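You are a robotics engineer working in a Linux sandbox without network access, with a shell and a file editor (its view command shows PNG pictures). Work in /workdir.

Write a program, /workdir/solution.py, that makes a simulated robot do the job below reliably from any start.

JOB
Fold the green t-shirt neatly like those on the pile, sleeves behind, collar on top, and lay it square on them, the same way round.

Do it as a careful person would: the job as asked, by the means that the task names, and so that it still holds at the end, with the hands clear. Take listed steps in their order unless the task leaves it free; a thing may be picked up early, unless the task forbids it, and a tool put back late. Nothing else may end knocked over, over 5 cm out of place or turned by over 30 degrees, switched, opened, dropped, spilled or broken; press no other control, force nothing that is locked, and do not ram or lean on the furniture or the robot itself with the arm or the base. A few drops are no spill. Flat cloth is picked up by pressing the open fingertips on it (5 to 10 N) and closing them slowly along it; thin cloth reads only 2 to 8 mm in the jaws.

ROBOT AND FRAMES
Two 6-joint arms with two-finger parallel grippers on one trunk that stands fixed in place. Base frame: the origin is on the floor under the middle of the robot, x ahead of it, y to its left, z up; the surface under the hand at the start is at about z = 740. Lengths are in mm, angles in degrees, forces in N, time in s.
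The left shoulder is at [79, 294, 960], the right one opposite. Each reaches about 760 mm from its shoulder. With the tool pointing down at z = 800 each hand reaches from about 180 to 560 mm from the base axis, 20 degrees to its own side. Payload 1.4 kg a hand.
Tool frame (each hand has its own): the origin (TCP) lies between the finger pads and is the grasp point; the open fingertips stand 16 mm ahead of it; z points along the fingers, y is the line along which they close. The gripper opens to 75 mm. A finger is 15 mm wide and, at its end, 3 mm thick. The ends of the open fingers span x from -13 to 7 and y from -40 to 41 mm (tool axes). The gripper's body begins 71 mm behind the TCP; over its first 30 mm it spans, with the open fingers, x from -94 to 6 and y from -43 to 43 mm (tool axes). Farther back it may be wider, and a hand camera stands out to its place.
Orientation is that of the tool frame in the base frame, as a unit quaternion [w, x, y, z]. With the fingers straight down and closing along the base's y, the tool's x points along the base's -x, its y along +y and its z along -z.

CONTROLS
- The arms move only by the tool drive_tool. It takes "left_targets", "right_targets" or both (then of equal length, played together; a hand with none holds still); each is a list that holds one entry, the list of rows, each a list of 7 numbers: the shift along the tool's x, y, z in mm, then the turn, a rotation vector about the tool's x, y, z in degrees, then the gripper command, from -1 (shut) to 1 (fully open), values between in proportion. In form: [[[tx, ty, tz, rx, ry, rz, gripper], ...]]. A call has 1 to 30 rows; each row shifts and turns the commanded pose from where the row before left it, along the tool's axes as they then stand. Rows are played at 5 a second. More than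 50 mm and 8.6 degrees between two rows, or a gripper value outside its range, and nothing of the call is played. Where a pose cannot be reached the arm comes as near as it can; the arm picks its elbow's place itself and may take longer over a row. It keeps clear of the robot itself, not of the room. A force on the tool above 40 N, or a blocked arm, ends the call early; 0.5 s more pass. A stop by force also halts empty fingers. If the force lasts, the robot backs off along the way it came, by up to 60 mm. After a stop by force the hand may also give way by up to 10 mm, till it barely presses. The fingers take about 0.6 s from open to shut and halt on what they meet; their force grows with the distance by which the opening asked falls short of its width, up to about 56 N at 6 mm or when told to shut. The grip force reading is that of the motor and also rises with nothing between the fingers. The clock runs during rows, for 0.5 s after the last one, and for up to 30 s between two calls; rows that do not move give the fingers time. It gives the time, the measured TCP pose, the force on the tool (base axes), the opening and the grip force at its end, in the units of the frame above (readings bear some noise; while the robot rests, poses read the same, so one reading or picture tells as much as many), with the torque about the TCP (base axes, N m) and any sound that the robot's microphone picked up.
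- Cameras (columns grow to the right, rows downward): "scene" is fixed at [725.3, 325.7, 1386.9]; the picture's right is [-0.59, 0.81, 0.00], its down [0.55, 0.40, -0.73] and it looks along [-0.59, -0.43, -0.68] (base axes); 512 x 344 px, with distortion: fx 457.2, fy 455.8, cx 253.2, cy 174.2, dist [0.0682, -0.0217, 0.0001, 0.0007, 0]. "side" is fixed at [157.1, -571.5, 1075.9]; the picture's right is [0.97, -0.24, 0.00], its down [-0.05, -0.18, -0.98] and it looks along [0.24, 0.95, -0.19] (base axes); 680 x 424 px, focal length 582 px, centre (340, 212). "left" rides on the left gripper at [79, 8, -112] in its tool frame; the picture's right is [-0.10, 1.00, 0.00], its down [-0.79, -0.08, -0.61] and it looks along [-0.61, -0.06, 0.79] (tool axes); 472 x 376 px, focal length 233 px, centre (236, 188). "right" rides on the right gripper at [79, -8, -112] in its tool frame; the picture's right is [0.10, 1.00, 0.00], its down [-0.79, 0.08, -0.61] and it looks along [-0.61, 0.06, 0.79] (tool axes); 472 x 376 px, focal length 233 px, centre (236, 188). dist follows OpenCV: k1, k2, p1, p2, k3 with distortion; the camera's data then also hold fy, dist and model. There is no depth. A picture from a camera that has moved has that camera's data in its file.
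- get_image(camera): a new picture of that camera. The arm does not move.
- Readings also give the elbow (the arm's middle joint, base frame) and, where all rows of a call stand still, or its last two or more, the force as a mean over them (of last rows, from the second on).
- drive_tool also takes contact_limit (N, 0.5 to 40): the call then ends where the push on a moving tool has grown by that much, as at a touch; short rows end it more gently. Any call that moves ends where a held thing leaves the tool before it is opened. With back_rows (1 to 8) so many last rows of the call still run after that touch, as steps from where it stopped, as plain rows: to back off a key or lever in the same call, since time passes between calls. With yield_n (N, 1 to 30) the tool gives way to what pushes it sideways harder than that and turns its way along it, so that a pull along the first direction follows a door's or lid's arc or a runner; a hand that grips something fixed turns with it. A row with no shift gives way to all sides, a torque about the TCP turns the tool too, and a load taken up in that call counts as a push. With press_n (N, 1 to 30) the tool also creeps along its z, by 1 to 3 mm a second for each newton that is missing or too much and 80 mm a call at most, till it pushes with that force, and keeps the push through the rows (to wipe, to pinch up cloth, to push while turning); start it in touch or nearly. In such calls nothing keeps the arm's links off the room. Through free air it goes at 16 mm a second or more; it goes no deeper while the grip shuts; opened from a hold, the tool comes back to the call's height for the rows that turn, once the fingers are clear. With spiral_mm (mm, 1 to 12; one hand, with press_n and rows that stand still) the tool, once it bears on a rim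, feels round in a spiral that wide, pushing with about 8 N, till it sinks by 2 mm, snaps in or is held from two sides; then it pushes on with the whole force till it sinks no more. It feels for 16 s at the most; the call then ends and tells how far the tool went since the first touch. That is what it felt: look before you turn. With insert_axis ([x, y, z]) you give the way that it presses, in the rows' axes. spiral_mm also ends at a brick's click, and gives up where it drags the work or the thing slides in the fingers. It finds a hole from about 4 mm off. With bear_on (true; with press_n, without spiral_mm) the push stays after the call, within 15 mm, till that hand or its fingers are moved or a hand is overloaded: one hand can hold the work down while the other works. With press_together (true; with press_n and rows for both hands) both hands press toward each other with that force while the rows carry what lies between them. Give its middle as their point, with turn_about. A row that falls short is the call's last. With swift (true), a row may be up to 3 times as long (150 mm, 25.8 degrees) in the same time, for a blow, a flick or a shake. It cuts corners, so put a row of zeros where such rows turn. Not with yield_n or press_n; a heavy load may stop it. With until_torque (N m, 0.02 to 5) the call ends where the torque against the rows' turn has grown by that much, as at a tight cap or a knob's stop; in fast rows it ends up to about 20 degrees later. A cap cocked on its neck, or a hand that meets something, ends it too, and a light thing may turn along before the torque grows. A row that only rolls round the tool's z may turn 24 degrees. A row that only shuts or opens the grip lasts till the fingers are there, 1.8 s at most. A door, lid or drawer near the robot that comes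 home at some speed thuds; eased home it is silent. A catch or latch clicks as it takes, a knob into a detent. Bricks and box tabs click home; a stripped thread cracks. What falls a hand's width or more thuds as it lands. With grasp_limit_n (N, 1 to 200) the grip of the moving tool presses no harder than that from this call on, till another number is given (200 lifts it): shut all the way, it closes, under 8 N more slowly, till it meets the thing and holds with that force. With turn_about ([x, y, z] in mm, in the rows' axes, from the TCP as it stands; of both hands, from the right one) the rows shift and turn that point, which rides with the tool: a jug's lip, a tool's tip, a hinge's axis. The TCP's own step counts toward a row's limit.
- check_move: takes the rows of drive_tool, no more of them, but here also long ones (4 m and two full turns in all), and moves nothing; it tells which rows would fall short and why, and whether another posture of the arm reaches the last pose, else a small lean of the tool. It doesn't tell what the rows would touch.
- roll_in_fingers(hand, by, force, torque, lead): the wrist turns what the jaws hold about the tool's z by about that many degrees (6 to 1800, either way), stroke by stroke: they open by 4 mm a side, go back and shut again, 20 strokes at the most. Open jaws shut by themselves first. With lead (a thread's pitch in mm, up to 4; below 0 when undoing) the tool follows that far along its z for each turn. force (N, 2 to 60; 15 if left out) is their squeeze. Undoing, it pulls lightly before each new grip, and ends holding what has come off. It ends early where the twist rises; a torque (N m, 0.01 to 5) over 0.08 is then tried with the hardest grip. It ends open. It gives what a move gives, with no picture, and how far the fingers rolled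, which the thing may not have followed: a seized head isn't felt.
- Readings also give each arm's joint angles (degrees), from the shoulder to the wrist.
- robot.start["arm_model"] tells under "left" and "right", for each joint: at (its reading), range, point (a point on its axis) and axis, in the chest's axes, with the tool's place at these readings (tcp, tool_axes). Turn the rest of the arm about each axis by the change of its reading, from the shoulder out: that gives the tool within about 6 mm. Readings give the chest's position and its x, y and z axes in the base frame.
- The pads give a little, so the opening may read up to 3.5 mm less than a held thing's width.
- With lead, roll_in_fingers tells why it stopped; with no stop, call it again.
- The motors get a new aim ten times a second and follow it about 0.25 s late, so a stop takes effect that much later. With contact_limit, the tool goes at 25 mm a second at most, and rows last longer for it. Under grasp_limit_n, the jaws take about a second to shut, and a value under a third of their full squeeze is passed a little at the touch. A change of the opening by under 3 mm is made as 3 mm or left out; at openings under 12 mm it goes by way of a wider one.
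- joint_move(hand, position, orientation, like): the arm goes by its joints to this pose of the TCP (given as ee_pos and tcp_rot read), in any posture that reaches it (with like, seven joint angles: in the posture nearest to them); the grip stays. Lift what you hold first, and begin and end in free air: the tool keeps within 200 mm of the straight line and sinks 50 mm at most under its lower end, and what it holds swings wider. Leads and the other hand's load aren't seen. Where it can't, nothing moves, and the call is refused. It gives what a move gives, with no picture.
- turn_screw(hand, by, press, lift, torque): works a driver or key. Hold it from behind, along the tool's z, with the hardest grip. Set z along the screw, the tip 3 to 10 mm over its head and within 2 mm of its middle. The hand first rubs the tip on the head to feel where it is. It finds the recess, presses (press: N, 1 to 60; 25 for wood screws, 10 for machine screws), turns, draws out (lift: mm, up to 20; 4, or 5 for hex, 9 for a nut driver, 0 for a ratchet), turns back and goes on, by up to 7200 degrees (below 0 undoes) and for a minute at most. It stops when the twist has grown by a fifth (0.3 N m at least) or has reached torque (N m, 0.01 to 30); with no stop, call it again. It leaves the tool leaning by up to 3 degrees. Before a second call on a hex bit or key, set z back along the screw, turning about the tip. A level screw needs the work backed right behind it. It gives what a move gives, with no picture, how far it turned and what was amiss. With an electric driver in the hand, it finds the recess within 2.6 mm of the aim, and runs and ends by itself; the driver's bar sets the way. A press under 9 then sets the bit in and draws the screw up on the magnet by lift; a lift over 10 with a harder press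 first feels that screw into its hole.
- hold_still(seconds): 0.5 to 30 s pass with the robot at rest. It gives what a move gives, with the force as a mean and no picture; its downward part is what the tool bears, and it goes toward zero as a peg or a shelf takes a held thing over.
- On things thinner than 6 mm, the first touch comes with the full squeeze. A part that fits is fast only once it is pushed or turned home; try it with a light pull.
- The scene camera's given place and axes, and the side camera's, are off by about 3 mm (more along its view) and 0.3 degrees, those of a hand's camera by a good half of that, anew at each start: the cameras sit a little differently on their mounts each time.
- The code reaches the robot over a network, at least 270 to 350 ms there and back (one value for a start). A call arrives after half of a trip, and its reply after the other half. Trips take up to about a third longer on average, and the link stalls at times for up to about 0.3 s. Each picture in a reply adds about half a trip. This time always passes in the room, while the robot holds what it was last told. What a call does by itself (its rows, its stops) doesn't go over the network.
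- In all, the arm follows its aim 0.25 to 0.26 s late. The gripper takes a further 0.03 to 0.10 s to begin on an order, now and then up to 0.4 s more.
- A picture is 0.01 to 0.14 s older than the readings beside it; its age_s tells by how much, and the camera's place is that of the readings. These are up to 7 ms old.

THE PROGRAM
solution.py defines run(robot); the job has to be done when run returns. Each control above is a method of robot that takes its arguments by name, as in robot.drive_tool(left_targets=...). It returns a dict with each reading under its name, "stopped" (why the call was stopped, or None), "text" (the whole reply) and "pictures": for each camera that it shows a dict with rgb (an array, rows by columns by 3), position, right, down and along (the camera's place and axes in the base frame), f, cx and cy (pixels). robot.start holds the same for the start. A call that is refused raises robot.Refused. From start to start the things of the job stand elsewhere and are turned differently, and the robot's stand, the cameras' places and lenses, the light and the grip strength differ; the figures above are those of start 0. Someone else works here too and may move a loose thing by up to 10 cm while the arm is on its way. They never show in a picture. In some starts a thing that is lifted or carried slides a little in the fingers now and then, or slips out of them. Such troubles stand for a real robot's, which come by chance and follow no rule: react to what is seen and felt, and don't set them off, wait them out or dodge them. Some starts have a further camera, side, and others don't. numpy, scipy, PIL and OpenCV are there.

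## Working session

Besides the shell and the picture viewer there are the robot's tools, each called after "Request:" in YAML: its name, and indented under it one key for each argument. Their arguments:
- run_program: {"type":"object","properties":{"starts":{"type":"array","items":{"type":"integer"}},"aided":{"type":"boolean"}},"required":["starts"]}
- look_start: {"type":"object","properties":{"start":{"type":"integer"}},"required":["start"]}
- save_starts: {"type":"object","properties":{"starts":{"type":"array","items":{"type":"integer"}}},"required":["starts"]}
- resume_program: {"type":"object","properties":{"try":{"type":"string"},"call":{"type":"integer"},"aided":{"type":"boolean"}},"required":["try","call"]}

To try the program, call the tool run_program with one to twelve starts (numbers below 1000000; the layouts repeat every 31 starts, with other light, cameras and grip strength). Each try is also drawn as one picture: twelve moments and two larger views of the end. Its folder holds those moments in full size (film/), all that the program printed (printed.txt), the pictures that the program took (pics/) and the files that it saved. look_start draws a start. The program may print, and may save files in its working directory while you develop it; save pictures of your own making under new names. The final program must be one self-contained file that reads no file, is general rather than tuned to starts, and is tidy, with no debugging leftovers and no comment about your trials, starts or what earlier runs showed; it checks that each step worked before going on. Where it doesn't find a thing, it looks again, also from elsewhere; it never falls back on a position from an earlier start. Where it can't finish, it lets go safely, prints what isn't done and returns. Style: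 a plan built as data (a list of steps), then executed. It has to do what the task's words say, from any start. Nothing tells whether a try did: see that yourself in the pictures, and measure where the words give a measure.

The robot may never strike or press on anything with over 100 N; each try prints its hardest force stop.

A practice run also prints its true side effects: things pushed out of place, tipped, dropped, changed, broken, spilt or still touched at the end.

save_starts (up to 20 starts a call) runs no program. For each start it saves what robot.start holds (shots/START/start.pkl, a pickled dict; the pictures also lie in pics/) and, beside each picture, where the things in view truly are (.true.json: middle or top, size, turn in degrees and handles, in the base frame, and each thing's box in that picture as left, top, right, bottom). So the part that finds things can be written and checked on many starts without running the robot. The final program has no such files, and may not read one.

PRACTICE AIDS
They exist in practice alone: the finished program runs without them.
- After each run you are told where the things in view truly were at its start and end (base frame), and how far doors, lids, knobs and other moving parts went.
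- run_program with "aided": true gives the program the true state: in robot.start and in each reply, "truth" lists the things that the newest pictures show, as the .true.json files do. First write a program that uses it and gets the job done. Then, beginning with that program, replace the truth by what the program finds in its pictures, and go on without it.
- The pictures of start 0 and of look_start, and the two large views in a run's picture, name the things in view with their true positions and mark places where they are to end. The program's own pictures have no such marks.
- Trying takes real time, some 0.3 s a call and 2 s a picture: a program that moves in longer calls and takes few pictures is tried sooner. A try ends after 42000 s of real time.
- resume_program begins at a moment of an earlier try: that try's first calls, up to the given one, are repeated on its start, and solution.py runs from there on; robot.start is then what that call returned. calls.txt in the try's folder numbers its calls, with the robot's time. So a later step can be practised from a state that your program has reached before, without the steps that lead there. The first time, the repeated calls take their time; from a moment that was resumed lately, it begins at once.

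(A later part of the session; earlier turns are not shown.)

```bash
cd /workdir; cat src/c_eyes.py; cat /tmp/col.py
```

```text
# ---------------------------------------------------------------- pictures

# Outline of the open left gripper in its own camera, as slopes of the rays; the right one is its mirror image.
OWN_FINGERS = (np.array([(172, 160), (178, 178), (177, 300), (238, 298), (240, 270), (308, 265), (297, 150),
                         (322, 175), (395, 225), (432, 275), (385, 340), (385, 400), (115, 400), (115, 335),
                         (66, 275), (110, 230), (152, 192)]) - [236., 188.]) / 233.4


class View:
    """One picture, with its camera's data and its colours measured against the table's wood."""

    def __init__(self, name, pic, wood):
        self.name, self.rgb = name, np.asarray(pic["rgb"])[..., :3]
        self.f = np.array([pic["f"], pic.get("fy", pic["f"])], float)
        self.centre = np.array([pic["cx"], pic["cy"]], float) - .5
        self.dist = np.asarray(pic.get("dist", np.zeros(5)), float)
        u, _, vt = np.linalg.svd(np.array([pic["right"], pic["down"], pic["along"]], float).T)
        self.told = self.pose = (np.array(pic["position"], float), u @ vt)
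        a, b, light = self.chroma()
        woody = (a > .1) & (b < -.2) & (light > 50)
        if name not in wood and woody.sum() > 3000:
            wood[name] = (float(np.median(a[woody])), float(np.median(b[woody])))
        self.wood = wood.get(name, (.25, -.35))

    def chroma(self):
        im = cv2.GaussianBlur(self.rgb.astype(np.float32), (0, 0), .7) + 4
        return np.log(im[..., 0] / im[..., 1]), np.log(im[..., 2] / im[..., 1]), im[..., 1]

    def unblocked(self):
        m = np.zeros(self.rgb.shape[:2], np.uint8)
        if self.name in HANDS:
            cv2.fillPoly(m, [np.int32(OWN_FINGERS * [SIGN[self.name], 1] * self.f + self.centre)], 1)
            m = cv2.dilate(m, np.ones((15, 15), np.uint8))
        return m == 0

    def classes(self):
        """Masks of wood, green cloth and yellow print."""
        a, b, light = self.chroma()
        a, b, free = a - self.wood[0], b - self.wood[1], self.unblocked()
        yellow = (b < -.22) & (a > -.22) & (light > 40) & free
        wood = (a > -.17) & (b - .7 * a < .2) & (light > 20) & ~yellow & free
        green = (a <= -.17) & (b + 1.1 * a < -.1) & (b < .24) & (light > 14) & ~yellow & free
        return wood, green, yellow

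    def rays(self, uv):
        """Unit rays in the camera's frame."""
        if len(uv) == 0:
            return np.zeros((0, 3))
        K = np.array([[self.f[0], 0, self.centre[0]], [0, self.f[1], self.centre[1]], [0, 0, 1]])
        xy = cv2.undistortPoints(np.asarray(uv, float).reshape(-1, 1, 2), K, self.dist)[:, 0]
        d = np.c_[xy, np.ones(len(xy))]
        return d / np.linalg.norm(d, axis=1, keepdims=True)

    def project(self, points):
        d = (points - self.pose[0].astype(points.dtype)) @ self.pose[1].astype(points.dtype)
        z = np.maximum(d[..., 2], 1)
        x, y = d[..., 0] / z, d[..., 1] / z
        r = np.minimum(x * x + y * y, 1.5)
        k1, k2, p1, p2, k3 = map(float, self.dist)
        x, y = x * k + 2 * p1 * x * y + p2 * (r + 2 * x * x), y * k + p1 * (r + 2 * y * y) + 2 * p2 * x * y
        uv = np.stack([x * float(self.f[0]) + float(self.centre[0]), y * float(self.f[1]) + float(self.centre[1])], -1)
        uv[(d[..., 2] < 20) | (r >= 1.5) & bool(self.dist.any())] = -99
        return uv

    def table_edges(self):
        """Rays to points on the rim of the wood, and to points one pixel outside them."""
        wood, green, yellow = self.classes()
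        wood = cv2.morphologyEx(np.uint8(wood), cv2.MORPH_OPEN, np.ones((5, 5), np.uint8))
        n, label, stats, _ = cv2.connectedComponentsWithStats(wood)
        wood = np.isin(label, [i for i in range(1, n) if stats[i, 4] > 1500])
        green = cv2.morphologyEx(np.uint8(green), cv2.MORPH_OPEN, np.ones((4, 4), np.uint8))
        bad = cv2.dilate(green | np.uint8(~self.unblocked()), np.ones((9, 9), np.uint8)) > 0
        bad[:5] = bad[-5:] = bad[:, :5] = bad[:, -5:] = True
        P, N = [np.zeros((0, 2))], [np.zeros((0, 2))]
        for c in cv2.findContours(np.uint8(wood), cv2.RETR_EXTERNAL, cv2.CHAIN_APPROX_NONE)[0]:
            c = c[:, 0]
            ahead, behind = np.roll(c, -6, 0), np.roll(c, 6, 0)
            span = np.linalg.norm(ahead - behind, axis=1)
            k = (np.linalg.norm(ahead + behind - 2 * c, axis=1) < 2.5) & (span > 8) & ~bad[c[:, 1], c[:, 0]]
            k &= np.arange(len(c)) % 6 == 0
            P.append(c[k])
            N.append((ahead - behind)[k][:, ::-1] * [-1, 1] / span[k, None])
        P, N, steps = np.vstack(P), np.vstack(N), np.arange(-4, 4.01, .25)
        im = cv2.GaussianBlur(self.rgb.astype(np.float32), (0, 0), .7)
        warm = im[..., 0] - im[..., 2] * np.exp(self.wood[0] - self.wood[1] - .46)
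        across = P[:, None] + N[:, None] * steps[:, None]
        profile = sum(ndi.map_coordinates(warm, (across + N[:, None, ::-1] * [j, -j]).T[::-1], order=1).T
                      for j in (-2, 0, 2))
        fall = np.clip(-np.gradient(profile, axis=1), 0, None)
        fall = np.clip(fall - .5 * fall.max(1, keepdims=True, initial=0), 0, None) + 1e-9
        P = P + N * ((fall * steps).sum(1) / fall.sum(1))[:, None]
        return self.rays(P), self.rays(P + N)


class Rig:
    """The hidden errors of arms and cameras, found by fitting the table's four edges in many pictures."""

    # near, far, right and left edge and turn of the table; per arm six joints and the camera's mount; scene camera
    PRIOR = np.r_[np.zeros(5), np.tile([0, -.1, 0, 0, 0, 0, 0, 0, 0, 0, 0, 0], 2), np.zeros(6)]
    SPREAD = np.r_[99, 99, 99, 99, .3, np.tile([.25, .5, .6, 2, 2, 4, 1, 1, 1, .12, .12, .12], 2), 2, 2, 2, .2, .2, .2]

    def __init__(self, start):
        self.x, self.wood, self.mount = self.PRIOR.copy(), {}, {}
        for h in HANDS:
            c, A = View(h, start["pictures"][h], self.wood).told
            R = quat(start[h + "_tcp_rot"])
            self.mount[h] = (R.T @ (c - start[h + "_ee_pos"]), R.T @ A)

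    @property
    def table(self):
        return self.x[:4]

    def offsets(self, hand):
        return self.x[5:11] if hand == "left" else self.x[17:23]

    def true_joints(self, hand, q):
        return q + self.offsets(hand) + sag(hand, q)

    def read_joints(self, hand, q):
        q = q - self.offsets(hand)
        return q - sag(hand, q)

    def view(self, name, pic):
        v = View(name, pic, self.wood)
        if name in HANDS:
            R = v.told[1] @ self.mount[name][1].T
            q = ik(name, v.told[0] - R @ self.mount[name][0], R)[0]
            v.joints = q + sag(name, q)
        v.own = {"left": np.r_[5:17], "right": np.r_[17:29]}.get(name, np.r_[29:35])
        v.pose = self.camera(v, self.x[v.own])
        return v

    def camera(self, v, z):
        if v.name not in HANDS:
            return v.told[0] + z[:3], turn(z[3:], np.linalg.norm(z[3:])) @ v.told[1]
        p, R = fk(v.name, v.joints + z[:6])
        place, axes = self.mount[v.name]
        return p + R @ (place + z[6:9]), R @ turn(z[9:], np.linalg.norm(z[9:])) @ axes

    @staticmethod
    def outside(pose, rays, table):
        """By what angle each ray passes outside each of the table's four edges."""
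        Z = turn(UP, table[4])
        at = np.array([[table[0] - 500, 0, 0], [table[1] - 500, 0, 0], [0, table[2], 0], [0, table[3], 0]]) @ Z.T
        along = np.array([Z[:, 1], -Z[:, 1], -Z[:, 0], Z[:, 0]])
        n = np.cross(along, at + [500, 0, TABLE_Z] - pose[0])
        return rays @ pose[1].T @ (n / np.linalg.norm(n, axis=1, keepdims=True)).T

    @staticmethod
    def on_table(pose, rays):
        d = rays @ pose[1].T
        return pose[0][:2] + d[:, :2] * ((TABLE_Z - pose[0][2]) / np.minimum(d[:, 2], -1e-3))[:, None]

    def fit(self, views):
        """Returns the share of rim points that the fit explains."""
        seen = [(v, *v.table_edges()) for v in views]
        seen = [s for s in seen if len(s[1]) > 5]
        if len(seen) < 6:
            return 0.
        at = np.vstack([self.on_table(v.told, d) for v, d, _ in seen])
        out = np.vstack([self.on_table(v.told, e) for v, _, e in seen]) - at
        out /= np.linalg.norm(out, axis=1, keepdims=True) + 1e-9
        x = self.PRIOR.copy()
        for k, (axis, sign) in enumerate(((0, -1), (0, 1), (1, -1), (1, 1))):
            beyond = ((at - [500, 0])[:, axis] * sign > 200) & (np.abs(at).max(1) < 1200)
            side = at[(out[:, axis] * sign > .8) & beyond, axis]
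            if len(side) < 10:
                return 0.
            x[k] = side[np.argmax((np.abs(side[:, None] - side) < 30).sum(1))]
        prior = x.copy()
        for scale in (30, 20, 15, 10, 7, 5, 3, 2, 1.5, 1, 1, .7, .7, .7):
            H, g, misses = np.diag(self.SPREAD ** -2.), (x - prior) / self.SPREAD ** 2, []
            for v, d, e in seen:
                used = np.r_[0:5, v.own]
                z = x[used]
                pose = self.camera(v, z[5:])
                r = v.f[0] * self.outside(pose, d, z)
                facing = v.f[0] * self.outside(pose, e, z) - r
                miss = np.abs(r) + 1e3 * (facing < .5 * np.abs(facing).max())
                spot = self.on_table(pose, d)
                passing = spot + (pose[0][:2] - spot) * (STAND[1] - TABLE_Z) / (pose[0][2] - TABLE_Z)
                hidden = (passing[:, 0] < STAND[0] + 8) & (np.abs(passing[:, 1]) < STAND[2] + 20)
                rows, edge = np.arange(len(d)), miss.argmin(1)
                miss, r = miss[rows, edge], r[rows, edge]
                w = (1 + (miss / scale) ** 2) ** -2 / max(scale, 1) ** 2 * np.where(hidden, .01, 1)
                J = np.array([v.f[0] * self.outside(self.camera(v, z[5:] + dz[5:]), d, z + dz)[rows, edge] - r
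                              for dz in np.eye(len(z)) * 1e-3]).T * 1e3
                H[np.ix_(used, used)] += J.T @ (J * w[:, None])
                g[used] += J.T @ (w * r)
                misses.append(miss[~hidden])
            x -= np.linalg.solve(H, g)
        self.x = x
        for v in views:
            v.pose = self.camera(v, x[v.own])
        return float(np.mean(np.concatenate(misses) < 1.))


class TopView:
    """Several pictures laid together on a level plane; rows run toward the robot, columns to its right."""

    CELL, X0, Y0, SHAPE = 2., 960., 760., (430, 830)

    def __init__(self, views, table, z=TABLE_Z + 3):
        rows, cols = np.indices(self.SHAPE, dtype=np.float32)
        grid = np.stack([self.X0 - self.CELL * rows, self.Y0 - self.CELL * cols, np.full_like(rows, z)], -1)
        X, Y = grid[..., 0], grid[..., 1]
        self.table = (X > table[0] - 10) & (X < table[1]) & (Y > table[2] - 30) & (Y < table[3] + 10)
        votes = np.zeros(self.SHAPE + (3,), np.float32)
        for v in views:
            inner = cv2.distanceTransform(np.pad(np.uint8(v.unblocked()), 1), cv2.DIST_L2, 3)[1:-1, 1:-1]
            layers = np.dstack([*v.classes(), np.minimum(inner / 10, 1)]).astype(np.float32)
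            layers = cv2.remap(layers, v.project(grid), None, cv2.INTER_LINEAR)
            ray = grid - np.float32(v.pose[0])
            far = np.linalg.norm(ray, axis=-1)
            weight = layers[..., 3] * (np.abs(ray[..., 2]) / far) ** 6 * (2.2 * v.f[0] / far) ** 2
            votes += np.float32(weight[..., None] * layers[..., :3])
        wood, cloth = votes[..., 0], votes[..., 1] + votes[..., 2]
        self.seen = wood + cloth > .02
        mask = np.uint8((cloth > 1.3 * wood) & (cloth > .01) & self.table)
        mask = cv2.morphologyEx(mask, cv2.MORPH_CLOSE, disc(3))
        self.cloth = cv2.morphologyEx(np.uint8(ndi.binary_fill_holes(mask)), cv2.MORPH_OPEN, disc(2)) > 0
        self.print = (votes[..., 2] > .4 * (wood + cloth)) & ndi.binary_erosion(self.cloth, iterations=3)

    def print_on(self, mask):
        """The places within a mask that bear yellow print."""
        return self.place(np.argwhere(self.print & mask)[:, ::-1])

    def covers(self, eye, height):
        """What the cloth may hide if it stands this high, seen by an eye at a place and a height over the plane."""
        maps = [cv2.getRotationMatrix2D(tuple(self.cell(eye[:2])), 0, eye[2] / max(eye[2] - dz, 30))
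                for dz in np.linspace(0, height, 5)]
        return np.any([cv2.warpAffine(np.uint8(self.cloth), M, self.SHAPE[::-1]) for M in maps], axis=0)

    @classmethod
    def cell(cls, xy):
        """Column and row of points."""
        xy = np.asarray(xy, float)
        return np.stack([cls.Y0 - xy[..., 1], cls.X0 - xy[..., 0]], -1) / cls.CELL

    @classmethod
    def place(cls, cells):
        cells = np.asarray(cells, float)
        return np.stack([cls.X0 - cls.CELL * cells[..., 1], cls.Y0 - cls.CELL * cells[..., 0]], -1)


def disc(radius):
    return cv2.getStructuringElement(cv2.MORPH_ELLIPSE, (2 * radius + 1, 2 * radius + 1))
import sys,glob; sys.path.insert(0,'/workdir/tools'); from post import *; from mont import mont
rig,S=open_run('runs/061_start807'); print(rig.wood); V=S[6][1](); ims=[]
for v in [V[i] for i in (0,1,3,6,8,9)]:
    w,g,y=v.classes(); ims.append(v.rgb[...,::-1].copy()); ims.append(np.uint8(np.dstack([y*255,g*255,w*255])))
mont(ims,4,'v/c.png',.8,['']*len(ims))
```

```bash
cd /workdir; cat src/h_job.py src/i_plan.py
```

```text
# ---------------------------------------------------------------- the job

SURVEY = [[0, 0, 80, 80, 90, 0], [0, 20, 60, 84, 75, -90], [0, 0, 80, 84, 120, -90], [0, 20, 110, 45, 115, -80],
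          [-10, 35, 80, 50, 90, 20], [0, 15, 90, 70, 90, 30], [-20, 10, 70, 84, 90, 60], [0, 0, 80, 84, 90, 90],
          [0, 0, 80, 84, 70, 90], [20, 10, 70, 84, 74, 110]]
SWEEP = [{"right": [-50, 0, 95, 84, 80, 100]}, {"right": [-55, 25, 55, 84, 85, 35]}] + [
    {"left": [l, 22, 58, 84, 66, 90 + l], "right": [r, 22, 58, 84, 66, 90 + r]}
    for l, r in ((14, -50), (-8, -30), (-30, -8), (-50, 14))]
ELSEWHERE = [{h: q for h in HANDS}
             for q in ([-20, 5, 75, 84, 90, 0], [0, 5, 75, 84, 90, 90], [18, 10, 70, 84, 72, 108])]

INSET = 33.                 # the hands hold the cross fold this far inside its ends
# The way of the hands over the pile as they trail the left flap onto it and then fold the shirt over the flap:
# the rear hand's place to the left of the pile's middle, its height over the top, and the skew of the hands' line.
HANGING = [(130, 490, 11), (-35, 480, 14)]
TRAILING = [(-35, 430, 14), (5, 367, 12), (40, 329, 10), (75, 317, 9), (187, 300, 8), (222, 276, 7.2)]
FOLDING = [(152, 239, 6), (55, 173, 4), (-30, 90, 3), (-95, 36, 2), (-110, 20, 2)]


class Job:
    def __init__(self, robot):
        self.rig = Rig(robot.start)
        self.hands = Hands(robot, self.rig)
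        self.views, self.thorough = None, False
        self.pile = self.home = self.staging = self.half = None
        self.pile_z = TABLE_Z + 39

    # ------------------------------------------------------------ looking

    def pictures(self, postures):
        views = []
        for goals in postures:
            self.hands.must(self.hands.posture(goals))
            views += [self.hands.look(h) for h in goals]
        return views

    def top(self, z=TABLE_Z + 3):
        """The table from above; it is looked at anew if anything may have changed."""
        if self.views is None:
            self.views = self.pictures(SWEEP + (ELSEWHERE if self.thorough else []))
        return TopView(self.views, self.rig.table, z)

    def see_pile(self):
        cloth = self.top(self.pile_z).cloth
        if self.half:
            cloth = cloth & ~footprint(self.half.blob.rim)
        try:
            self.pile = find_pile(cloth, self.pile)
        except Again:
            if not (self.pile and self.pile.still_in(cloth)):
                raise
        return self.pile

    def shirt_in(self, top):
        found = patches(top.cloth & ~footprint(self.pile.outline(16)))
        if not found or found[0].area < 50000:
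            raise Again("the shirt is not in sight")
        return found[0]

    def see_shirt(self):
        self.see_pile()
        return self.shirt_in(self.top())

    def read_shirt(self, blob, collar, z):
        """Finds the lettering on a shirt; if no picture shows all of it, a hand goes to look from right above."""
        sign = self.top(z).print_on(blob.mask)
        if len(sign) < 60:
            raise Again("the shirt does not lie face up")
        sign = np.median(sign, axis=0)
        readings = [line for line in (read_lettering(v, sign, z) for v in self.views) if line]
        if not readings:
            spot = sign - 52 * compass(collar)
            hand = "left" if spot[1] > 0 else "right"
            out = heading(spot - shoulder(hand)[:2])
            yaw = out + wrap(collar - out, 180)
            self.hands.park(*HANDS)
            self.hands.hover({hand: (spot - 15 * compass(yaw), tool(yaw))}, 1., z + 270)
            self.views.append(self.hands.look(hand))
            readings = [read_lettering(self.views[-1], sign, z)]
        if not readings[0]:
            raise Again("the shirt's lettering was not made out")
        return Shirt(blob, readings)

    def approach(self, grasps, opening, z=TABLE_Z + 3, height=20.):
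        """Hovers over the places of a grasp and checks there that the cloth still lies as it was seen."""
        before, self.views = self.top(z), None
        idle = [h for h in HANDS if h not in grasps]
        if idle:
            self.hands.park(*idle)
        self.hands.hover(grasps, opening, z + 102)
        hand, (xy, _) = next(iter(grasps.items()))
        view = self.hands.look(hand)
        now = TopView([view], self.rig.table, z)
        changed = before.cloth & ~now.cloth | now.cloth & ~before.covers(view.pose[0] - z * UP, height)
        changed &= now.seen & before.seen & footprint(Frame(xy, 0).box(340, 340))
        if z < TABLE_Z + 10:
            changed &= ~footprint(self.pile.outline(70))
        elif self.half:
            changed &= self.half.blob.field > 70
        if cv2.erode(np.uint8(changed), disc(6)).sum() > 60:
            raise Again("the cloth has been moved")

    # ------------------------------------------------------------ moving the pile

    def shift_pile(self, goal):
        """Slides the pile to a spot; a short way first, as its top shirt may set off alone."""
        pile = self.see_pile()
        left = pile.local(goal.origin)[1]
        self.slide(pile, Frame(pile.at(0, np.sign(left) * np.clip(abs(left) / 2, 35, 70)), pile.heading))
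        self.square_up()
        for _ in range(3):
            self.slide(self.see_pile(), goal)
            self.square_up()
            if np.linalg.norm(self.see_pile().origin - goal.origin) < 45:
                return
        raise Trouble("the pile does not follow the hand")

    def slide(self, pile, goal):
        """Takes the pile along under the open fingertips."""
        hands = self.hands
        # The soft arm trails its aim, in place and in turn.
        beyond = [*goal.origin + 22 * unit(goal.origin - pile.origin) - [14, 0],
                  goal.heading + .35 * (goal.heading - pile.heading)]
        way = np.linspace([*pile.origin, pile.heading], beyond, 7)
        for lean in range(0, 50, 5):
            axes = [tool(deg, lean) for deg in way[:, 2]]
            if min(slack("right", *tips_at(w[:2], self.pile_z + dz, R)[:2])
                   for w, R in zip(way, axes) for dz in (-28, 40)) > 3:
                break
        self.approach({"right": (pile.origin, axes[0])}, 1., self.pile_z)
        self.home = self.home or pile
        for z in np.arange(self.pile_z - 2, TABLE_Z - 20, -12):
            hands.must(hands.move({"right": [tips_at(pile.origin, dz, axes[0]) for dz in (z + 12, z)]}, 25.))
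            if hands.tips("right")[2] - z > 18:
                break
        self.pile_z, self.pile = hands.tips("right")[2], pile.placed(goal)
        hands.must(hands.move({"right": [tips_at(w[:2], self.pile_z - 26, R) for w, R in zip(way, axes)]}, 22.))
        here, R = hands.tips("right")[:2], hands.at("right")[1]
        hands.must(hands.move({"right": [tips_at(here, self.pile_z + dz, R) for dz in (-10, 8, 70)]}))

    def square_up(self):
        """If the pile's top shirt has slid aside on the rest, and a hand reaches that edge, pushes it back flush."""
        pile = self.see_pile()
        shear = pile.width - self.home.width
        if shear > 14:
            sign = self.top(self.pile_z).print_on(footprint(pile.outline()))
            side = -1 if pile.local(sign)[:, 1].sum() < 0 else 1
            top_shirt = Frame(pile.at(0, side * shear / 2), pile.heading + 90 * (1 - side))
            push = way_of_push(top_shirt, self.home.width, 0, shear + 15)
            if push:
                self.push(*push)

    def push(self, hand, opening, way):
        halfway = way[len(way) // 2][0]
        turned = halfway.heading - way[0][0].heading
        self.views, self.pile = None, self.pile.placed(Frame(halfway.origin, self.pile.heading + turned))
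        self.hands.push(hand, opening, way, self.pile_z + 90)

    # ------------------------------------------------------------ steps

    def calibrate(self):
        views = self.pictures([{h: q for h in HANDS} for q in SURVEY] + (ELSEWHERE if self.thorough else []))
        self.views = self.pictures(SWEEP)
        if self.rig.fit(views + self.views + [self.hands.look("scene")]) < .55:
            raise Again("the table's edges were not made out")

    def make_room(self):
        """Slides the pile aside if it stands where the heap has to be drawn to."""
        shift, shoulder_at = plan_drag(Heap(self.see_shirt()), self.pile, self.rig.table[0])
        if reach("right", shoulder_at) > PINCH_REACH + 5 or np.linalg.norm(shift) < TUG - 15:
            room = self.pile.outline()[:, 1].min() - self.rig.table[2]
            self.shift_pile(Frame(self.pile.at(0, -min(room - 20, 130)), self.pile.heading))

    def draw_heap_near(self):
        """Drags the heap by its tip, once in any case."""
        for least in (TUG, 0):
            heap = Heap(self.see_shirt())
            shift, _ = plan_drag(heap, self.pile, self.rig.table[0], least)
            if np.linalg.norm(shift) < 25 or not least and reach("right", heap.shoulder) < PINCH_REACH:
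                break
            xy = heap.tip + 20 * compass(heap.axis)
            grasp = {"right": (xy, pinch_axes("right", xy, heap.axis - 76))}
            self.approach(grasp, .8, height=60.)
            self.hands.pinch(grasp)
            self.hands.haul({"right": [(*xy, 774), (*(xy + shift + 12 * unit(shift)), 774)]})
            self.hands.release("right")
        if reach("right", Heap(self.see_shirt()).shoulder) > FULL_REACH:
            raise Again("the heap's shoulder is out of reach")

    def pinch_hem(self, heap):
        """The hem's corner may have been dragged along, so the left hand follows it by eye before it pinches.
        Returns the grasp."""
        corner = heap.hem
        for _ in range(5):
            self.hands.hover({"left": hem_grasp(heap, corner)}, .3)
            close_up = patch_near(TopView([self.hands.look("left")], self.rig.table).cloth, corner)
            gone = np.clip(close_up.outside(corner[None])[0], 0, 70) if close_up else 70
            expected, corner = corner, Frame(corner, heap.hem_out).at(-gone, -gone / 3)
            if gone < 70:
                corner = close_up.extreme(heap.hem_out, corner, 35 + gone / 2)
            if np.linalg.norm(corner - expected) < 30:
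                grasp = hem_grasp(heap, corner)
                with contextlib.suppress(Again):
                    self.hands.pinch({"left": grasp})
                    return grasp
        raise Again("the hem's corner was not caught")

    def spread(self):
        """Hangs the shirt by one side, from shoulder and hem, and lays it out face up."""
        hands, heap = self.hands, Heap(self.see_shirt())
        xy = Frame(heap.shoulder, heap.shoulder_out).at(-20, -18)
        grasp = {"right": (xy, pinch_axes("right", xy, heap.shoulder_out))}
        twist = {"right": wrap(yaw_of(grasp["right"][1]) - heap.shoulder_out, 180)}
        self.approach(grasp, .6, height=60.)
        hands.pinch(grasp)
        aside = plan_aside(hands.aim("right"), heap, hem_grasp(heap, heap.hem))
        hands.haul({"right": [(*xy, 816), aside]})
        hem, axes = self.pinch_hem(heap)
        twist["left"] = wrap(yaw_of(axes) - heap.hem_out, 180)

        y = max(self.pile.outline()[:, 1].max() + 375, min(90, self.rig.table[3] - 350))
        hands.haul({"right": [(aside[0], aside[1] - 40, 965), (420, y - 245, 1036, twist["right"])],
                    "left": [(*hem, 835), (420, y + 245, 1036, twist["left"])]})
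        span = hands.stretch((420, y, 1036), 570, 720, twist) + 5
        hands.haul_pair([(392, y, 1284), (287, y, 1272)], span, twist)
        hands.haul_pair([(280, y, 1188), (385, y, 1066), (588, y, 867), (690, y, 810), (738, y, 795)], span, twist)
        hands.release(*HANDS)

    def see_body(self):
        body = self.read_shirt(self.see_shirt(), -90, TABLE_Z + 5)
        if (abs(wrap(body.heading + 90)) > 30 or body.room(0, 0, 180) < HEM - 70
                or min(body.room(CREASE, 0, deg) for deg in (90, -90)) < SIDE):
            raise Again("the shirt does not lie spread out")
        return body

    def straighten(self):
        """Slides the spread shirt nearer by its near side; that pulls it square and rolls its far side out."""
        hands, body = self.hands, self.see_body()
        corner = body.blob.extreme(body.heading - 135, body.at(-HEM, -SEAM), 150)
        places = {"left": corner + spin(body.heading) @ [45, 26],
                  "right": body.at(min(150, body.room(0, 25 - SEAM, 0) - 45), 20 - SEAM)}
        grasps = {h: (xy, pinch_axes(h, xy, 0, 360)) for h, xy in places.items()}
        self.approach(grasps, .3)
        x = max(NEAREST_X, self.rig.table[0] + 18)
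        hands.wipe(grasps, {h: (x, xy[1] + SIGN[h] * 10) for h, xy in places.items()})

    def fold_across(self):
        """Lifts the shirt by its middle, so that the hem falls behind, and lays it down with the collar away."""
        hands, body = self.hands, self.see_body()
        self.staging = plan_staging(self.home or self.pile, self.rig.table)
        fold = halved_at(self.staging, self.rig.table[0])
        near = body.at(CREASE, INSET - min(body.room(CREASE, 0, -90), SEAM))
        wanted = min(body.room(CREASE, 0, 90), SEAM) - INSET
        far = next(xy for xy in (body.at(CREASE, wanted - less) for less in range(0, 400, 5))
                   if reach("left", xy) < PINCH_REACH + 20)
        grasps = {h: (xy, pinch_axes(h, xy, body.heading + 90, 360)) for h, xy in (("right", near), ("left", far))}
        twist = {h: yaw_of(R) - body.heading for h, (_, R) in grasps.items()}
        self.approach({"right": grasps["right"]}, .6)
        hands.pinch({"right": grasps["right"]}, 2.4)
        hands.join("left", grasps["left"], .6, least=2.4)

        middle, span = (near + far) / 2, np.linalg.norm(far - near)
        raised = (445, middle[1], 890, body.heading + 22)
        hands.haul_pair([(*middle, 785, body.heading + 3), raised], span + 10, twist)
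        span = hands.stretch(raised, span + 30, span + 120, twist)

        def over_fold(ahead, z):
            return (*fold.at(ahead, span / 2 + INSET - SEAM - 15), z, fold.heading)

        hands.haul_pair([(455, 140, 1050, -55), (490, 170, 1130, -38), (560, 200, 1160, -22), over_fold(375, 1160)],
                        span, twist)
        hands.haul_pair([over_fold(340, 1078), over_fold(60, 792), over_fold(20, 762)], span, twist)
        hands.release(*HANDS, opening=0.)

    def see_half(self):
        half = self.read_shirt(self.see_shirt(), self.staging.heading, TABLE_Z + 9)
        if abs(wrap(half.heading)) > 50 or max(abs(half.room(0, left, 180) + CREASE) for left in (-SIDE, 0)) > 45:
            raise Again("the shirt does not lie folded in half")
        self.half = half

    def fetch_pile(self):
        self.shift_pile(self.staging)

    def fold_sides(self):
        """Lifts the halved shirt by its right fold line, so that flap and sleeve fall behind,
        lays its left flap on the pile and folds the rest over it."""
        self.see_half()
        hands, pile, half = self.hands, self.pile, self.half
        below = half.room(0, -SIDE, 180)
        slant = np.clip(np.degrees((half.room(0, SIDE, 180) - below) / (2 * SIDE)), -5, 5)
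        beside_neck = .6 * half.neck() + 1.8 * slant + 2 - SIDE
        over_hem = np.clip(HEM - 2 * below - 34, SHOULDER - 22, half.room(0, beside_neck, 0) - 25)
        places = {"left": half.at(16 - below, -SIDE), "right": half.at(over_hem, beside_neck)}
        grasps = {h: (xy, pinch_axes(h, xy, half.heading, 360)) for h, xy in places.items()}
        twist = {h: yaw_of(R) - half.heading - 90 for h, (_, R) in grasps.items()}
        self.approach({"left": grasps["left"]}, 1.)
        hands.pinch({"left": grasps["left"]}, 4.5)
        hands.join("right", grasps["right"], 1., least=4.5, onward=-8 * compass(half.heading))
        self.half = None

        middle, span = (places["left"] + places["right"]) / 2, np.linalg.norm(places["left"] - places["right"])
        raised = (410, middle[1] + 20, 935, half.heading + 85)
        hands.haul_pair([(*middle, 805, half.heading + 90), raised], span + 5, twist)
        span = hands.stretch(raised, span + 25, span + 110, twist) - 4
        # The shirt lands the shorter, the farther the arms reach and the more they laid its cross fold off their aim.
        off_aim = half.heading + slant - halved_at(self.staging, self.rig.table[0]).heading
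        back = 18 - (below + PEAK) / 2 + (pile.origin[0] - 460) / 11 + np.clip(2.3 * off_aim, -9, 9)

        def over_pile(left, height, skew):
            line = min(pile.heading - skew, -10 - skew if skew > 10 else 90)        # high up, the arms need more room
            rear_hand = pile.at(back + min(height / 31, 9), left)
            return (*(rear_hand + span / 2 * compass(line)), self.pile_z + height, line + 90)

        hands.haul_pair([(405, middle[1], 1195, half.heading + 85)] + [over_pile(*way) for way in HANGING], span, twist)
        for stretch in (TRAILING, FOLDING):
            hands.haul_pair([over_pile(*way) for way in stretch], span, twist, 30.)
        self.pile_z += 14
        hands.release(*HANDS)

    def smooth(self):
        """Strokes out the tuft that the left hand's pinch leaves at the rear corner."""
        pile, self.views = self.pile, None
        self.hands.park("left")
        self.hands.stroke("right", pile.at(-135, -60), pile.at(-135, -155), self.pile_z + 13, tool(pile.heading - 90))

    def see_stack(self):
        pile = self.pile = self.pile.placed(self.see_pile())
        stack = patch_near(self.top(self.pile_z).cloth, pile.origin)
        shirt = self.read_shirt(stack, pile.heading, self.pile_z + 11)
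        grown = np.ptp(np.percentile(pile.local(stack.rim), [3, 97], axis=0), axis=0) - [pile.length, pile.width]
        if grown.max() > 28 or abs(wrap(shirt.heading - pile.heading)) > 12 or abs(pile.local(shirt.origin)[1]) > 30:
            raise Again("the shirt does not lie square on the pile")

    def return_pile(self):
        """Pushes the pile back to its place by its left edge, in stages with a look after each."""
        for _ in range(10 if self.home else 0):
            push = plan_push(self.see_pile(), self.home)
            if not push:
                break
            self.push(*push)

    def see_home(self):
        if self.home:
            pile = self.see_pile()
            if np.linalg.norm(pile.origin - self.home.origin) > 45 or abs(wrap(pile.heading - self.home.heading)) > 27:
                raise Again("the pile stands off its place")
            if pile.width > self.home.width + 36:
                raise Again("the pile's shirts have slid apart")

    def let_go(self):
        """Lays down whatever is still held, and takes both hands away."""
        hands = self.hands
        hands.lay_down(self.pile_z + 50)
        low = [h for h in HANDS if hands.at(h)[0][2] < self.pile_z + 50]
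        if low:
            hands.carry({h: [hands.tips(h) + 25 * UP, hands.tips(h) + 110 * UP] for h in low}, grip=1.)
        hands.park(*HANDS)


# ---------------------------------------------------------------- the plan

# Each step: what it is for, how it is done, and how it is checked.
PLAN = [
    ("calibrate arms and cameras on the table's edges", Job.calibrate, Job.see_shirt),
    ("make room beside the heap", Job.make_room, None),
    ("bring the heap within reach", Job.draw_heap_near, None),
    ("spread the shirt out", Job.spread, Job.see_body),
    ("pull it straight", Job.straighten, Job.see_body),
    ("fold the hem behind", Job.fold_across, Job.see_half),
    ("bring the pile within reach", Job.fetch_pile, None),
    ("fold the sides and sleeves behind, onto the pile", Job.fold_sides, None),
    ("smooth it", Job.smooth, Job.see_stack),
]
# Each of these lists is begun even when the one before has broken off.
RESTORING = [
    ("free the hands", Job.let_go, None),
    ("put the pile back in its place", Job.return_pile, Job.see_home),
]
LEAVING = [
    ("take the hands away", Job.let_go, None),
]


def attempt(job, action):
    """Runs an action; if it asks for a new look, it gets one from more places, twice at most."""
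    for retry in range(3):
        try:
            return action(job)
        except Again:
            if retry == 2:
                raise
            job.let_go()
            job.views, job.thorough = None, True


def execute(job, steps):
    """Returns True if every step was done and passed its check."""
    for k, (_, *actions) in enumerate(steps):
        try:
            for action in filter(None, actions):
                job.thorough = False
                attempt(job, action)
        except (Trouble, job.hands.robot.Refused) as trouble:
            print("Not done: %s (%s)." % ("; ".join(step[0] for step in steps[k:]), trouble))
            job.views = None
            return False
    return True


def run(robot):
    job = Job(robot)
    if all([execute(job, steps) for steps in (PLAN, RESTORING, LEAVING)]):
        print("The shirt is folded and lies on the pile.")
```

```bash
cd /workdir; cat src/e_cloth.py src/g_routes.py; cat tools/post.py; ls shots | wc -l; ls runs | tail -60 | tr '\n' ' '
```

```text
# ---------------------------------------------------------------- finding the shirts

# A flat t-shirt, from the middle of its lettering: to the side seams, to the hem, up and aside to the collar's peaks.
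SEAM, HEM, PEAK, NECK = 240., 412., 266., 73.


class Frame:
    """A place and a heading on the table; its own coordinates run ahead and to the left."""

    def __init__(self, origin, deg):
        self.origin, self.heading = np.array(origin, float), float(deg)

    def at(self, ahead, left=0.):
        return self.origin + spin(self.heading) @ [ahead, left]

    def local(self, points):
        return (points - self.origin) @ spin(self.heading)

    def box(self, length, width):
        return np.array([self.at(a * length / 2, b * width / 2) for a, b in ((1, 1), (1, -1), (-1, -1), (-1, 1))])


def outside_box(points, frame, length, width):
    """How far points lie outside an oblong; below zero they lie within it."""
    over = np.abs(frame.local(points)) - [length / 2, width / 2]
    return np.linalg.norm(excess(over), axis=-1) + np.minimum(over.max(-1), 0)


class Blob:
    """A patch of cloth in a top view."""

    def __init__(self, mask):
        self.mask = mask
        self.points = TopView.place(np.argwhere(mask)[:, ::-1])
        self.area = len(self.points) * TopView.CELL ** 2
        self.middle = self.points.mean(0)
        rim = max(cv2.findContours(np.uint8(mask), cv2.RETR_EXTERNAL, cv2.CHAIN_APPROX_NONE)[0], key=len)
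        self.rim = TopView.place(rim[:, 0])
        self.field = (ndi.distance_transform_edt(~mask) - ndi.distance_transform_edt(mask) + mask - .5) * TopView.CELL

    def outside(self, points):
        """How far points lie outside the cloth; below zero they lie on it."""
        cells = TopView.cell(points)
        return ndi.map_coordinates(self.field, [cells[..., 1], cells[..., 0]], order=1, mode="nearest")

    def extreme(self, deg, near=None, within=1e9):
        """The rim's farthest point toward a heading, if asked only among those near a place."""
        rim = self.rim if near is None else self.rim[np.linalg.norm(self.rim - near, axis=1) < within]
        if len(rim) == 0:
            raise Again("the cloth is not where it was expected")
        far = rim @ compass(deg)
        return rim[far > far.max() - 1.5].mean(0)

    def long_axis(self):
        return heading(np.linalg.eigh(np.cov(self.points.T))[1][:, 1])


def patches(mask, least=15000):
    """The patches of a mask that have some least area, the largest first."""
    label, count = ndi.label(mask)
    sizes = np.bincount(label.ravel(), minlength=count + 1)[1:] * TopView.CELL ** 2
    return [Blob(label == i + 1) for i in np.argsort(-sizes) if sizes[i] > least]


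def patch_near(mask, place):
    """The patch of a mask that lies nearest to a place; None if there is none."""
    return min(patches(mask, 3000), key=lambda blob: blob.outside(place[None])[0], default=None)


def footprint(corners):
    return cv2.fillPoly(np.zeros(TopView.SHAPE, np.uint8), [np.int32(np.round(TopView.cell(corners)))], 1) > 0


class Heap:
    """A dropped shirt: it tapers to a tip, and at its broad end a shoulder and a corner of the hem show."""

    def __init__(self, blob):
        def breadth(deg):
            ahead = blob.points @ compass(deg)
            return np.sum(ahead > ahead.max() - 110)

        pointed = min((blob.long_axis(), blob.long_axis() + 180), key=breadth)
        self.rim, self.tip = blob.rim, blob.extreme(pointed)
        self.axis = heading(blob.middle - self.tip)
        self.shoulder_out, self.hem_out = self.axis - 52, self.axis + 70
        self.shoulder = blob.extreme(self.shoulder_out, blob.middle + 190 * compass(self.axis - 25), 110)
        self.hem = blob.extreme(self.hem_out, blob.middle + 145 * compass(self.axis + 58), 45)


def read_lettering(view, sign, z):
    """The line of white letters under the yellow sign on a shirt's chest, as a frame that heads for the collar;
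    None if the picture does not show all of it."""
    near = sign + np.stack(np.mgrid[-140:140, -140:140], -1)
    uv = view.project(np.float32(np.dstack([near, np.full(near.shape[:2], z)])))
    seen = cv2.remap(np.uint8(view.unblocked()), uv, None, cv2.INTER_NEAREST) > 0
    blue = cv2.remap(np.float32(view.rgb[..., 2]), uv, None, cv2.INTER_LINEAR, borderMode=cv2.BORDER_REPLICATE) + 4
    ink = near[seen & (blue > 1.45 * cv2.morphologyEx(blue, cv2.MORPH_OPEN, disc(15)))]
    if len(ink) < 600:
        return None
    line = max((Frame(sign - below * compass(deg), deg) for deg in range(0, 360, 6) for below in (44, 54, 64)),
               key=lambda frame: np.sum(outside_box(ink[::5], frame, 24, 190) < 0))
    for _ in range(3):
        letters = ink[outside_box(ink, line, 36, 210) < 0]
        if len(letters) < 600:
            return None
        upward = heading(np.linalg.eigh(np.cov(letters.T))[1][:, 0])
        ends = np.percentile(line.local(letters), [1, 99], axis=0)
        line = Frame(line.at(*ends.mean(0)), line.heading + wrap(upward - line.heading, 180))
    whole = seen[outside_box(near, line, 30, 190) < 0].all() and 140 < np.ptp(ends[:, 1]) < 195
    return line if whole else None


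class Shirt(Frame):
    """A shirt that lies face up, whole or folded, measured from the middle of its lettering."""

    def __init__(self, blob, readings):
        upward = np.median([compass(line.heading) for line in readings], axis=0)
        super().__init__(np.median([line.origin for line in readings], axis=0), heading(upward))
        self.blob = blob

    def room(self, ahead, left, deg):
        """How far the cloth goes on from a point of the shirt, toward a heading against the collar's."""
        steps = np.arange(600.)
        beyond = self.blob.outside(self.at(ahead, left) + steps[:, None] * compass(self.heading + deg)) > 0
        return float(steps[beyond.argmax()])

    def neck(self):
        """How far the middle between the collar's two peaks lies to the left of the lettering."""
        def peaked(left):
            return 2 * self.room(0, left, 0) - self.room(0, left - 23, 0) - self.room(0, left + 23, 0)

        return max(range(-36, 17, 2), key=lambda left: peaked(left - NECK) + peaked(left + NECK))


class Oblong(Frame):
    """A folded shirt, or a pile of them: its middle, the heading of its collar, and its measures."""

    def __init__(self, blob, collar):
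        super().__init__(blob.middle, collar)
        for band in (30, 10, 5):
            rim = self.local(blob.rim)
            back, front = rim[:, 0].min(), rim[:, 0].max()
            flank = rim[(rim[:, 0] > back + 45) & (rim[:, 0] < front - 65)]
            self.sides = [self.line(flank[flank[:, 1] * sign > 0], band) for sign in (1, -1)]
            slope, offset = np.mean(self.sides, axis=0)
            rear = rim[(np.abs(rim[:, 1] - offset) < 90) & (rim[:, 0] < 0)]
            back = np.median(rear[:, 0]) if len(rear) else back
            self.origin, self.heading = self.at((back + front) / 2, offset), self.heading + np.degrees(np.arctan(slope))
        self.rim = rim = self.local(blob.rim)
        self.peaks = np.array([self.foremost(*sorted((30 * sign, 120 * sign))) for sign in (1, -1)])
        self.length = float(self.peaks[:, 0].mean() + (front - back) / 2)
        self.width = float(self.sides[0][1] - self.sides[1][1])
        self.neck = float(self.peaks[:, 1].mean())
        self.dip = float(self.peaks[:, 0].mean() - self.foremost(self.neck - 12, self.neck + 12)[0])
        self.fill = blob.area / (self.length * self.width)

    @staticmethod
    def line(points, band):
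        if len(points) < 20:
            raise Again("the folded shirt has no straight sides")
        fit = np.polyfit(*points.T, 1)
        for _ in range(4):
            fit = np.polyfit(*points.T, 1, w=1 / np.hypot(1, (np.polyval(fit, points[:, 0]) - points[:, 1]) / band))
        return fit

    def foremost(self, right, left):
        rim = self.rim[(self.rim[:, 1] > right) & (self.rim[:, 1] < left)]
        if len(rim) == 0:
            raise Again("the folded shirt shows no collar")
        return rim[rim[:, 0] > rim[:, 0].max() - 1.5].mean(0)

    def placed(self, spot):
        """The same thing, expected at another spot."""
        other = copy.copy(self)
        other.origin, other.heading = spot.origin, spot.heading
        return other

    def outline(self, margin=0.):
        return self.box(self.length + 2 * margin, self.width + 2 * margin)

    def still_in(self, cloth):
        """Whether it lies where it lay, though other cloth may now touch it."""
        around = footprint(self.outline(30)) & ~footprint(self.outline(10))
        return cloth[footprint(self.outline(-10))].mean() > .96 and cloth[around].mean() < .3


def find_pile(cloth, last=None):
    """The neatest oblong in a mask, or the one nearest to where it last was; cloth that touches it is cut away."""
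    def right_way_round(oblong):
        return -abs(wrap(oblong.heading - last.heading)) if last else oblong.dip - abs(oblong.heading) / 9

    found = []
    for core in patches(cv2.morphologyEx(np.uint8(cloth), cv2.MORPH_OPEN, disc(35)) > 0):
        (col, row), (a, b), deg = cv2.minAreaRect(np.float32(TopView.cell(core.rim)))
        if abs(wrap(deg + 90 + last.heading, 180)) > 45 if last else b > a:
            a, b, deg = b, a, deg - 90
        frame = Frame(TopView.place((col, row)), -90 - deg)
        if core.area > .85 * a * b * TopView.CELL ** 2:
            blob = patches(cloth & footprint(frame.box(a * TopView.CELL + 50, b * TopView.CELL + 14)))[0]
            found.append(max((Oblong(blob, wrap(frame.heading + flip)) for flip in (0, 180)), key=right_way_round))
    found = [o for o in found if not last or np.linalg.norm(o.origin - last.origin) < 220]
    if not found:
        raise Again("the pile is not in sight")
    return max(found, key=lambda o: -np.linalg.norm(o.origin - last.origin) if last else o.fill)


# ---------------------------------------------------------------- planning where things go

PINCH_REACH = 635.          # as far from its shoulder as a hand pinches well
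CREASE = -87.               # the cross fold runs this far from the lettering
SIDE = 133.                 # the side folds run this far from the shirt's middle
SHOULDER = 190.             # there, this far above the lettering, the hem lies under the shoulder
TRAIL = 350.                # a dragged heap swings round a point this far behind the fingers
TUG = 90.                   # dragged this far, the sleeve that is bunched at its tip opens out
GYRATION = 120.             # the radius at which a sliding pile bears on the table
VEER = 6.                   # the giving fingers drag a pushed pile toward its collar by this angle
PUSH_Z = TABLE_Z + 4.5      # this low, the fingertips meet the pile's lowest shirt below its rounded edge
# Ways to set the fingers against the pile's left edge, clear of the shirt on top: the hand; its yaw, lean and
# the lean's direction against the pile's heading; its opening. Shut fingers may lean sideways and so reach farther.
PUSHERS = [("right", 90, 15, -90, 1.), ("left", -90, 46, -90, 1.),
           ("right", 0, 30, -35, -1.), ("right", 0, 42, -22, -1.), ("left", 0, 40, -65, -1.)]


def plan_drag(heap, pile, near_edge, least=TUG):
    """By what to drag the heap's tip so that its shoulder comes within the right hand's reach, and where that ends."""
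    points = np.vstack([heap.tip, heap.shoulder, heap.hem, heap.rim[::12]]) - heap.tip

    def dragged(shift):
        axis = heap.axis
        for _ in range(8):
            axis -= np.degrees(compass(axis + 90) @ shift / 8 / TRAIL)
        return heap.tip + shift + points @ spin(axis - heap.axis).T

    def cost(shift):
        tip, shoulder_at, hem, *rim = dragged(shift)
        return (np.linalg.norm(shift) / 8 + excess(least - np.linalg.norm(shift))
                + excess(reach("right", shoulder_at) - PINCH_REACH + 35)
                + 2 * excess(max(NEAREST_X + 5, near_edge + 15) - hem[0])
                + 3 * excess(max(NEAREST_X + 15, near_edge + 30) - tip[0])
                + 5 * excess(25 - outside_box(np.array(rim), pile, pile.length, pile.width).min()))

    best = min((far * compass(heap.axis + off) for far in range(0, 281, 10) for off in range(130, 196, 5)), key=cost)
    return best, dragged(best)[1]


def hem_grasp(heap, corner):
    inside = corner - 22 * compass(heap.hem_out)
    return inside, pinch_axes("left", inside, heap.hem_out - 180)


def plan_aside(held, heap, grasp):
    """Where the right hand takes the heap's shoulder, so that the left hand has room for its grasp."""
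    def room(place):
        R = steer("right", held[1], [place], [yaw_of(held[1])])[0]
        return clearance("right", place - TIP * R[:, 2], R, left_arm)

    left_arm = np.vstack([skeleton("left", *tips_at(grasp[0], TABLE_Z + dz, grasp[1])[:2]) for dz in (0, 105, 160)])
    places = [np.r_[held[0][:2] + far * compass(heap.axis - 160), 935] for far in range(95, 350, 25)]
    return next((place for place in places if room(place) > ARMS_APART + 15), places[-1])


def pushed(pose, ahead, length):
    """Where a pile (x, y, heading) gets to if it is pushed square to its left edge, so far ahead of its middle."""
    bend = -np.degrees(ahead * length / GYRATION ** 2)
    way = length * np.sinc(bend / 360) * compass(pose[2] + bend / 2 - 90 + VEER)
    return pose[0] + way[0], pose[1] + way[1], pose[2] + bend


def astray(pose, home):
    return np.hypot(np.hypot(pose[0] - home.origin[0], pose[1] - home.origin[1]), 1.2 * (pose[2] - home.heading))


def rate_pushes(pile, home):
    """For each place on the pile's left edge: what is left to wish for after a push there and, if need be, a second one
    elsewhere; the place; and the first push's length. The best come first."""
    first, second, length = np.meshgrid(*2 * [np.arange(-120, 121, 10.)], np.arange(4, 250, 4.), indexing="ij")
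    cost = astray(pushed(pushed((*pile.origin, pile.heading), first, length), second, length), home)
    cost += 5 * (first != second) + (first ** 2 + second ** 2) * length / 1.2e5
    best = [(i, *np.unravel_index(c.argmin(), c.shape)) for i, c in enumerate(cost)]
    return sorted((cost[k], first[k], length[k] * (1 + (first[k] == second[k]))) for k in best)


def way_of_push(pile, width, ahead, length):
    """The hand that gets farthest with a push, its opening, and along the way the pile's poses
    with the place and axes of the fingertips; None if no hand gets far enough."""
    options = []
    for hand, yaw, lean, toward, opening in PUSHERS:
        way = []
        for x, y, deg in (pushed((*pile.origin, pile.heading), ahead, far) for far in np.linspace(0, length, 9)):
            spot, R = Frame((x, y), deg), tool(deg + yaw, lean, deg + toward)
            ease = min(slack(hand, *tips_at(spot.at(ahead, width / 2 + out), TABLE_Z + up, R)[:2])
                       for out, up in ((0, 8), (55, 8), (55, 58))[:1 if way else 3])
            if ease < 2:
                break
            lowest = min(FINGERTIPS * [1, opening > 0, 0] @ R[2])
            way.append((spot, np.r_[spot.at(ahead, width / 2), PUSH_Z - lowest], R))
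        options.append((max(len(way) - 1, 0) * (1 if opening > 0 else .55), hand, opening, way))
    _, hand, opening, way = max(options, key=lambda option: option[0])
    if way and np.linalg.norm(way[-1][0].origin - pile.origin) > min(35, .8 * length):
        return hand, opening, way
    return None


def plan_push(pile, home):
    """The next push that brings the pile nearer home, if there is one."""
    off = astray((*pile.origin, pile.heading), home)
    pushes = (way_of_push(pile, home.width, ahead, min(length, 120, max(70, .6 * off)))
              for cost, ahead, length in rate_pushes(pile, home) if cost < off - 8)
    return next(filter(None, pushes), None)


def halved_at(spot, near_edge):
    """Where the middle of the cross fold is to lie, beside a pile at this spot."""
    sleeve = Frame(spot.at(0, 195), min(spot.heading - 6, -21))
    x = max(near_edge + 41, NEAREST_X + 16)
    return Frame(sleeve.at((x - sleeve.at(0, SEAM - SIDE)[0]) / compass(sleeve.heading)[0], SEAM), sleeve.heading)


def awkwardness(spot, pile, table):
    """How badly a spot suits the pile: it and the shirt beside it have to lie on the table, within the hands' reach."""
    corner, half = spot.at(-165, -120), halved_at(spot, table[0])
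    return (2 * excess(reach("left", corner) - PINCH_REACH) + 3 * excess(NEAREST_X + 15 - corner[0])
            + 2 * excess(reach("right", half.at(SHOULDER - CREASE, -SIDE)) - PINCH_REACH + 15)
            + excess(table[0] - 10 - spot.box(pile.length, pile.width)[:, 0].min())
            + .4 * excess(half.at(0, SEAM - 70)[1] - table[3]) + abs(spot.heading + 10))


def plan_staging(home, table):
    """A spot that suits the pile, from which it can be pushed back home."""
    spots = [Frame((x, y), deg) for x in range(400, 521, 10) for y in range(-250, -99, 10) for deg in (-14, -10, -6)]
    costs = np.array([awkwardness(spot, home, table) for spot in spots])
    best = min(np.argsort(costs)[:200], key=lambda k: costs[k] + rate_pushes(spots[k], home)[0][0])
    return spots[best]
"""post.py run dirs : rebuilds the rig and paints every sweep of a run of the final build (topNN_x.png/.npz)"""
import sys,os,glob,json,pickle,re,numpy as np,cv2
G={'__name__':'sol'}
src=''.join(open(f).read() for f in sorted(glob.glob('/workdir/src/[a-z]_*.py')))
dev=open('/workdir/src/dev.py').read(); src+='\n'+dev[dev.index('def paint'):dev.index('_pictures = Job')]
exec(src,G)
def load(f):
    p=json.load(open(f[:-3]+'json')); p['rgb']=cv2.imread(f)[...,::-1]; return p
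def open_run(d):
    F=sorted(glob.glob(d+'/pics/*.png'),key=lambda f:int(os.path.basename(f).split('_')[0])); N=lambda f:int(os.path.basename(f).split('_')[0]); C=lambda f:os.path.basename(f)[:-4].split('_')[1]
    F=[f for f in F if N(f)>0]
    calls=[int(l.split()[0]) for l in open(d+'/calls.txt') if 'get_image' in l]
    k=d.rstrip('/').split('start')[-1]; st=pickle.load(open('/workdir/shots/%s/start.pkl'%(k if os.path.exists('/workdir/shots/'+k) else 0),'rb')); rig=G['Rig'](st); rig.wood.clear()
    for h in G['HANDS']: G['View'](h,load(d+'/pics/000_%s.png'%h),rig.wood)
    if os.path.exists(d+'/rigx.npy'): rig.x=np.load(d+'/rigx.npy')
    else:
        V=[rig.view(C(f),load(f)) for f in F[:31]]; rig.fit(V); np.save(d+'/rigx.npy',rig.x)
    names=''.join(C(f)[0] for f in F); sweeps=[]; i=20
    while i<len(F):
        if names[i:i+10]=='rrlrlrlrlr' and calls[i+1]-calls[i]<=3: sweeps.append(list(range(i,i+10))); i+=10
        else: i+=1
    return rig,[(calls[s[0]],(lambda s=s:[rig.view(C(F[k]),load(F[k])) for k in s])) for s in sweeps]
if __name__=='__main__':
    for d in sys.argv[1:]:
        rig,S=open_run(d); last=None; out=[]
        for n,(c,get) in enumerate(S):
            V=get(); t=G['TopView'](V,rig.table,779); P=G['patches'](t.cloth); z=793 if sum(p.area for p in P)<130000 else 779
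            if z>779: t=G['TopView'](V,rig.table,z)
            tag='stack' if z>779 else 'x'
            cv2.imwrite(d+'/top%02d_%s.png'%(n,tag),G['paint'](V,z if z>779 or n>3 else 743)); np.savez_compressed(d+'/top%02d_%s'%(n,tag),cloth=t.cloth)
            try:
                o=G['find_pile'](t.cloth,None); out.append('%d c%d %s pile [%d, %d] %.0f L%.0f W%.0f neck%.0f fill%.2f'%(n,c,tag,*o.origin,o.heading,o.length,o.width,o.neck,o.fill))
            except Exception as e: out.append('%d c%d %s %r'%(n,c,tag,e))
        open(d+'/post.txt','w').write('\n'.join(out)+'\n')
36
051_start770 051_start773 052_start775 052_start776 052_start777 052_start778 052_start779 052_start780 052_start781 052_start783 052_start784 052_start785 052_start786 052_start787 054_start62 054_start64 054_start67 054_start93 055_start62 055_start64 055_start67 055_start93 056_start785 057_start788 057_start789 057_start790 057_start791 057_start792 057_start793 057_start794 057_start795 057_start796 057_start797 057_start798 057_start799 058_start782 058_start800 058_start801 058_start802 058_start803 058_start804 058_start805 058_start808 058_start811 058_start818 058_start821 058_start830 060_start830 061_start806 061_start807 061_start814 061_start819 061_start826 061_start834 061_start835 061_start839 061_start852 061_start857 061_start861 061_start892 
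```

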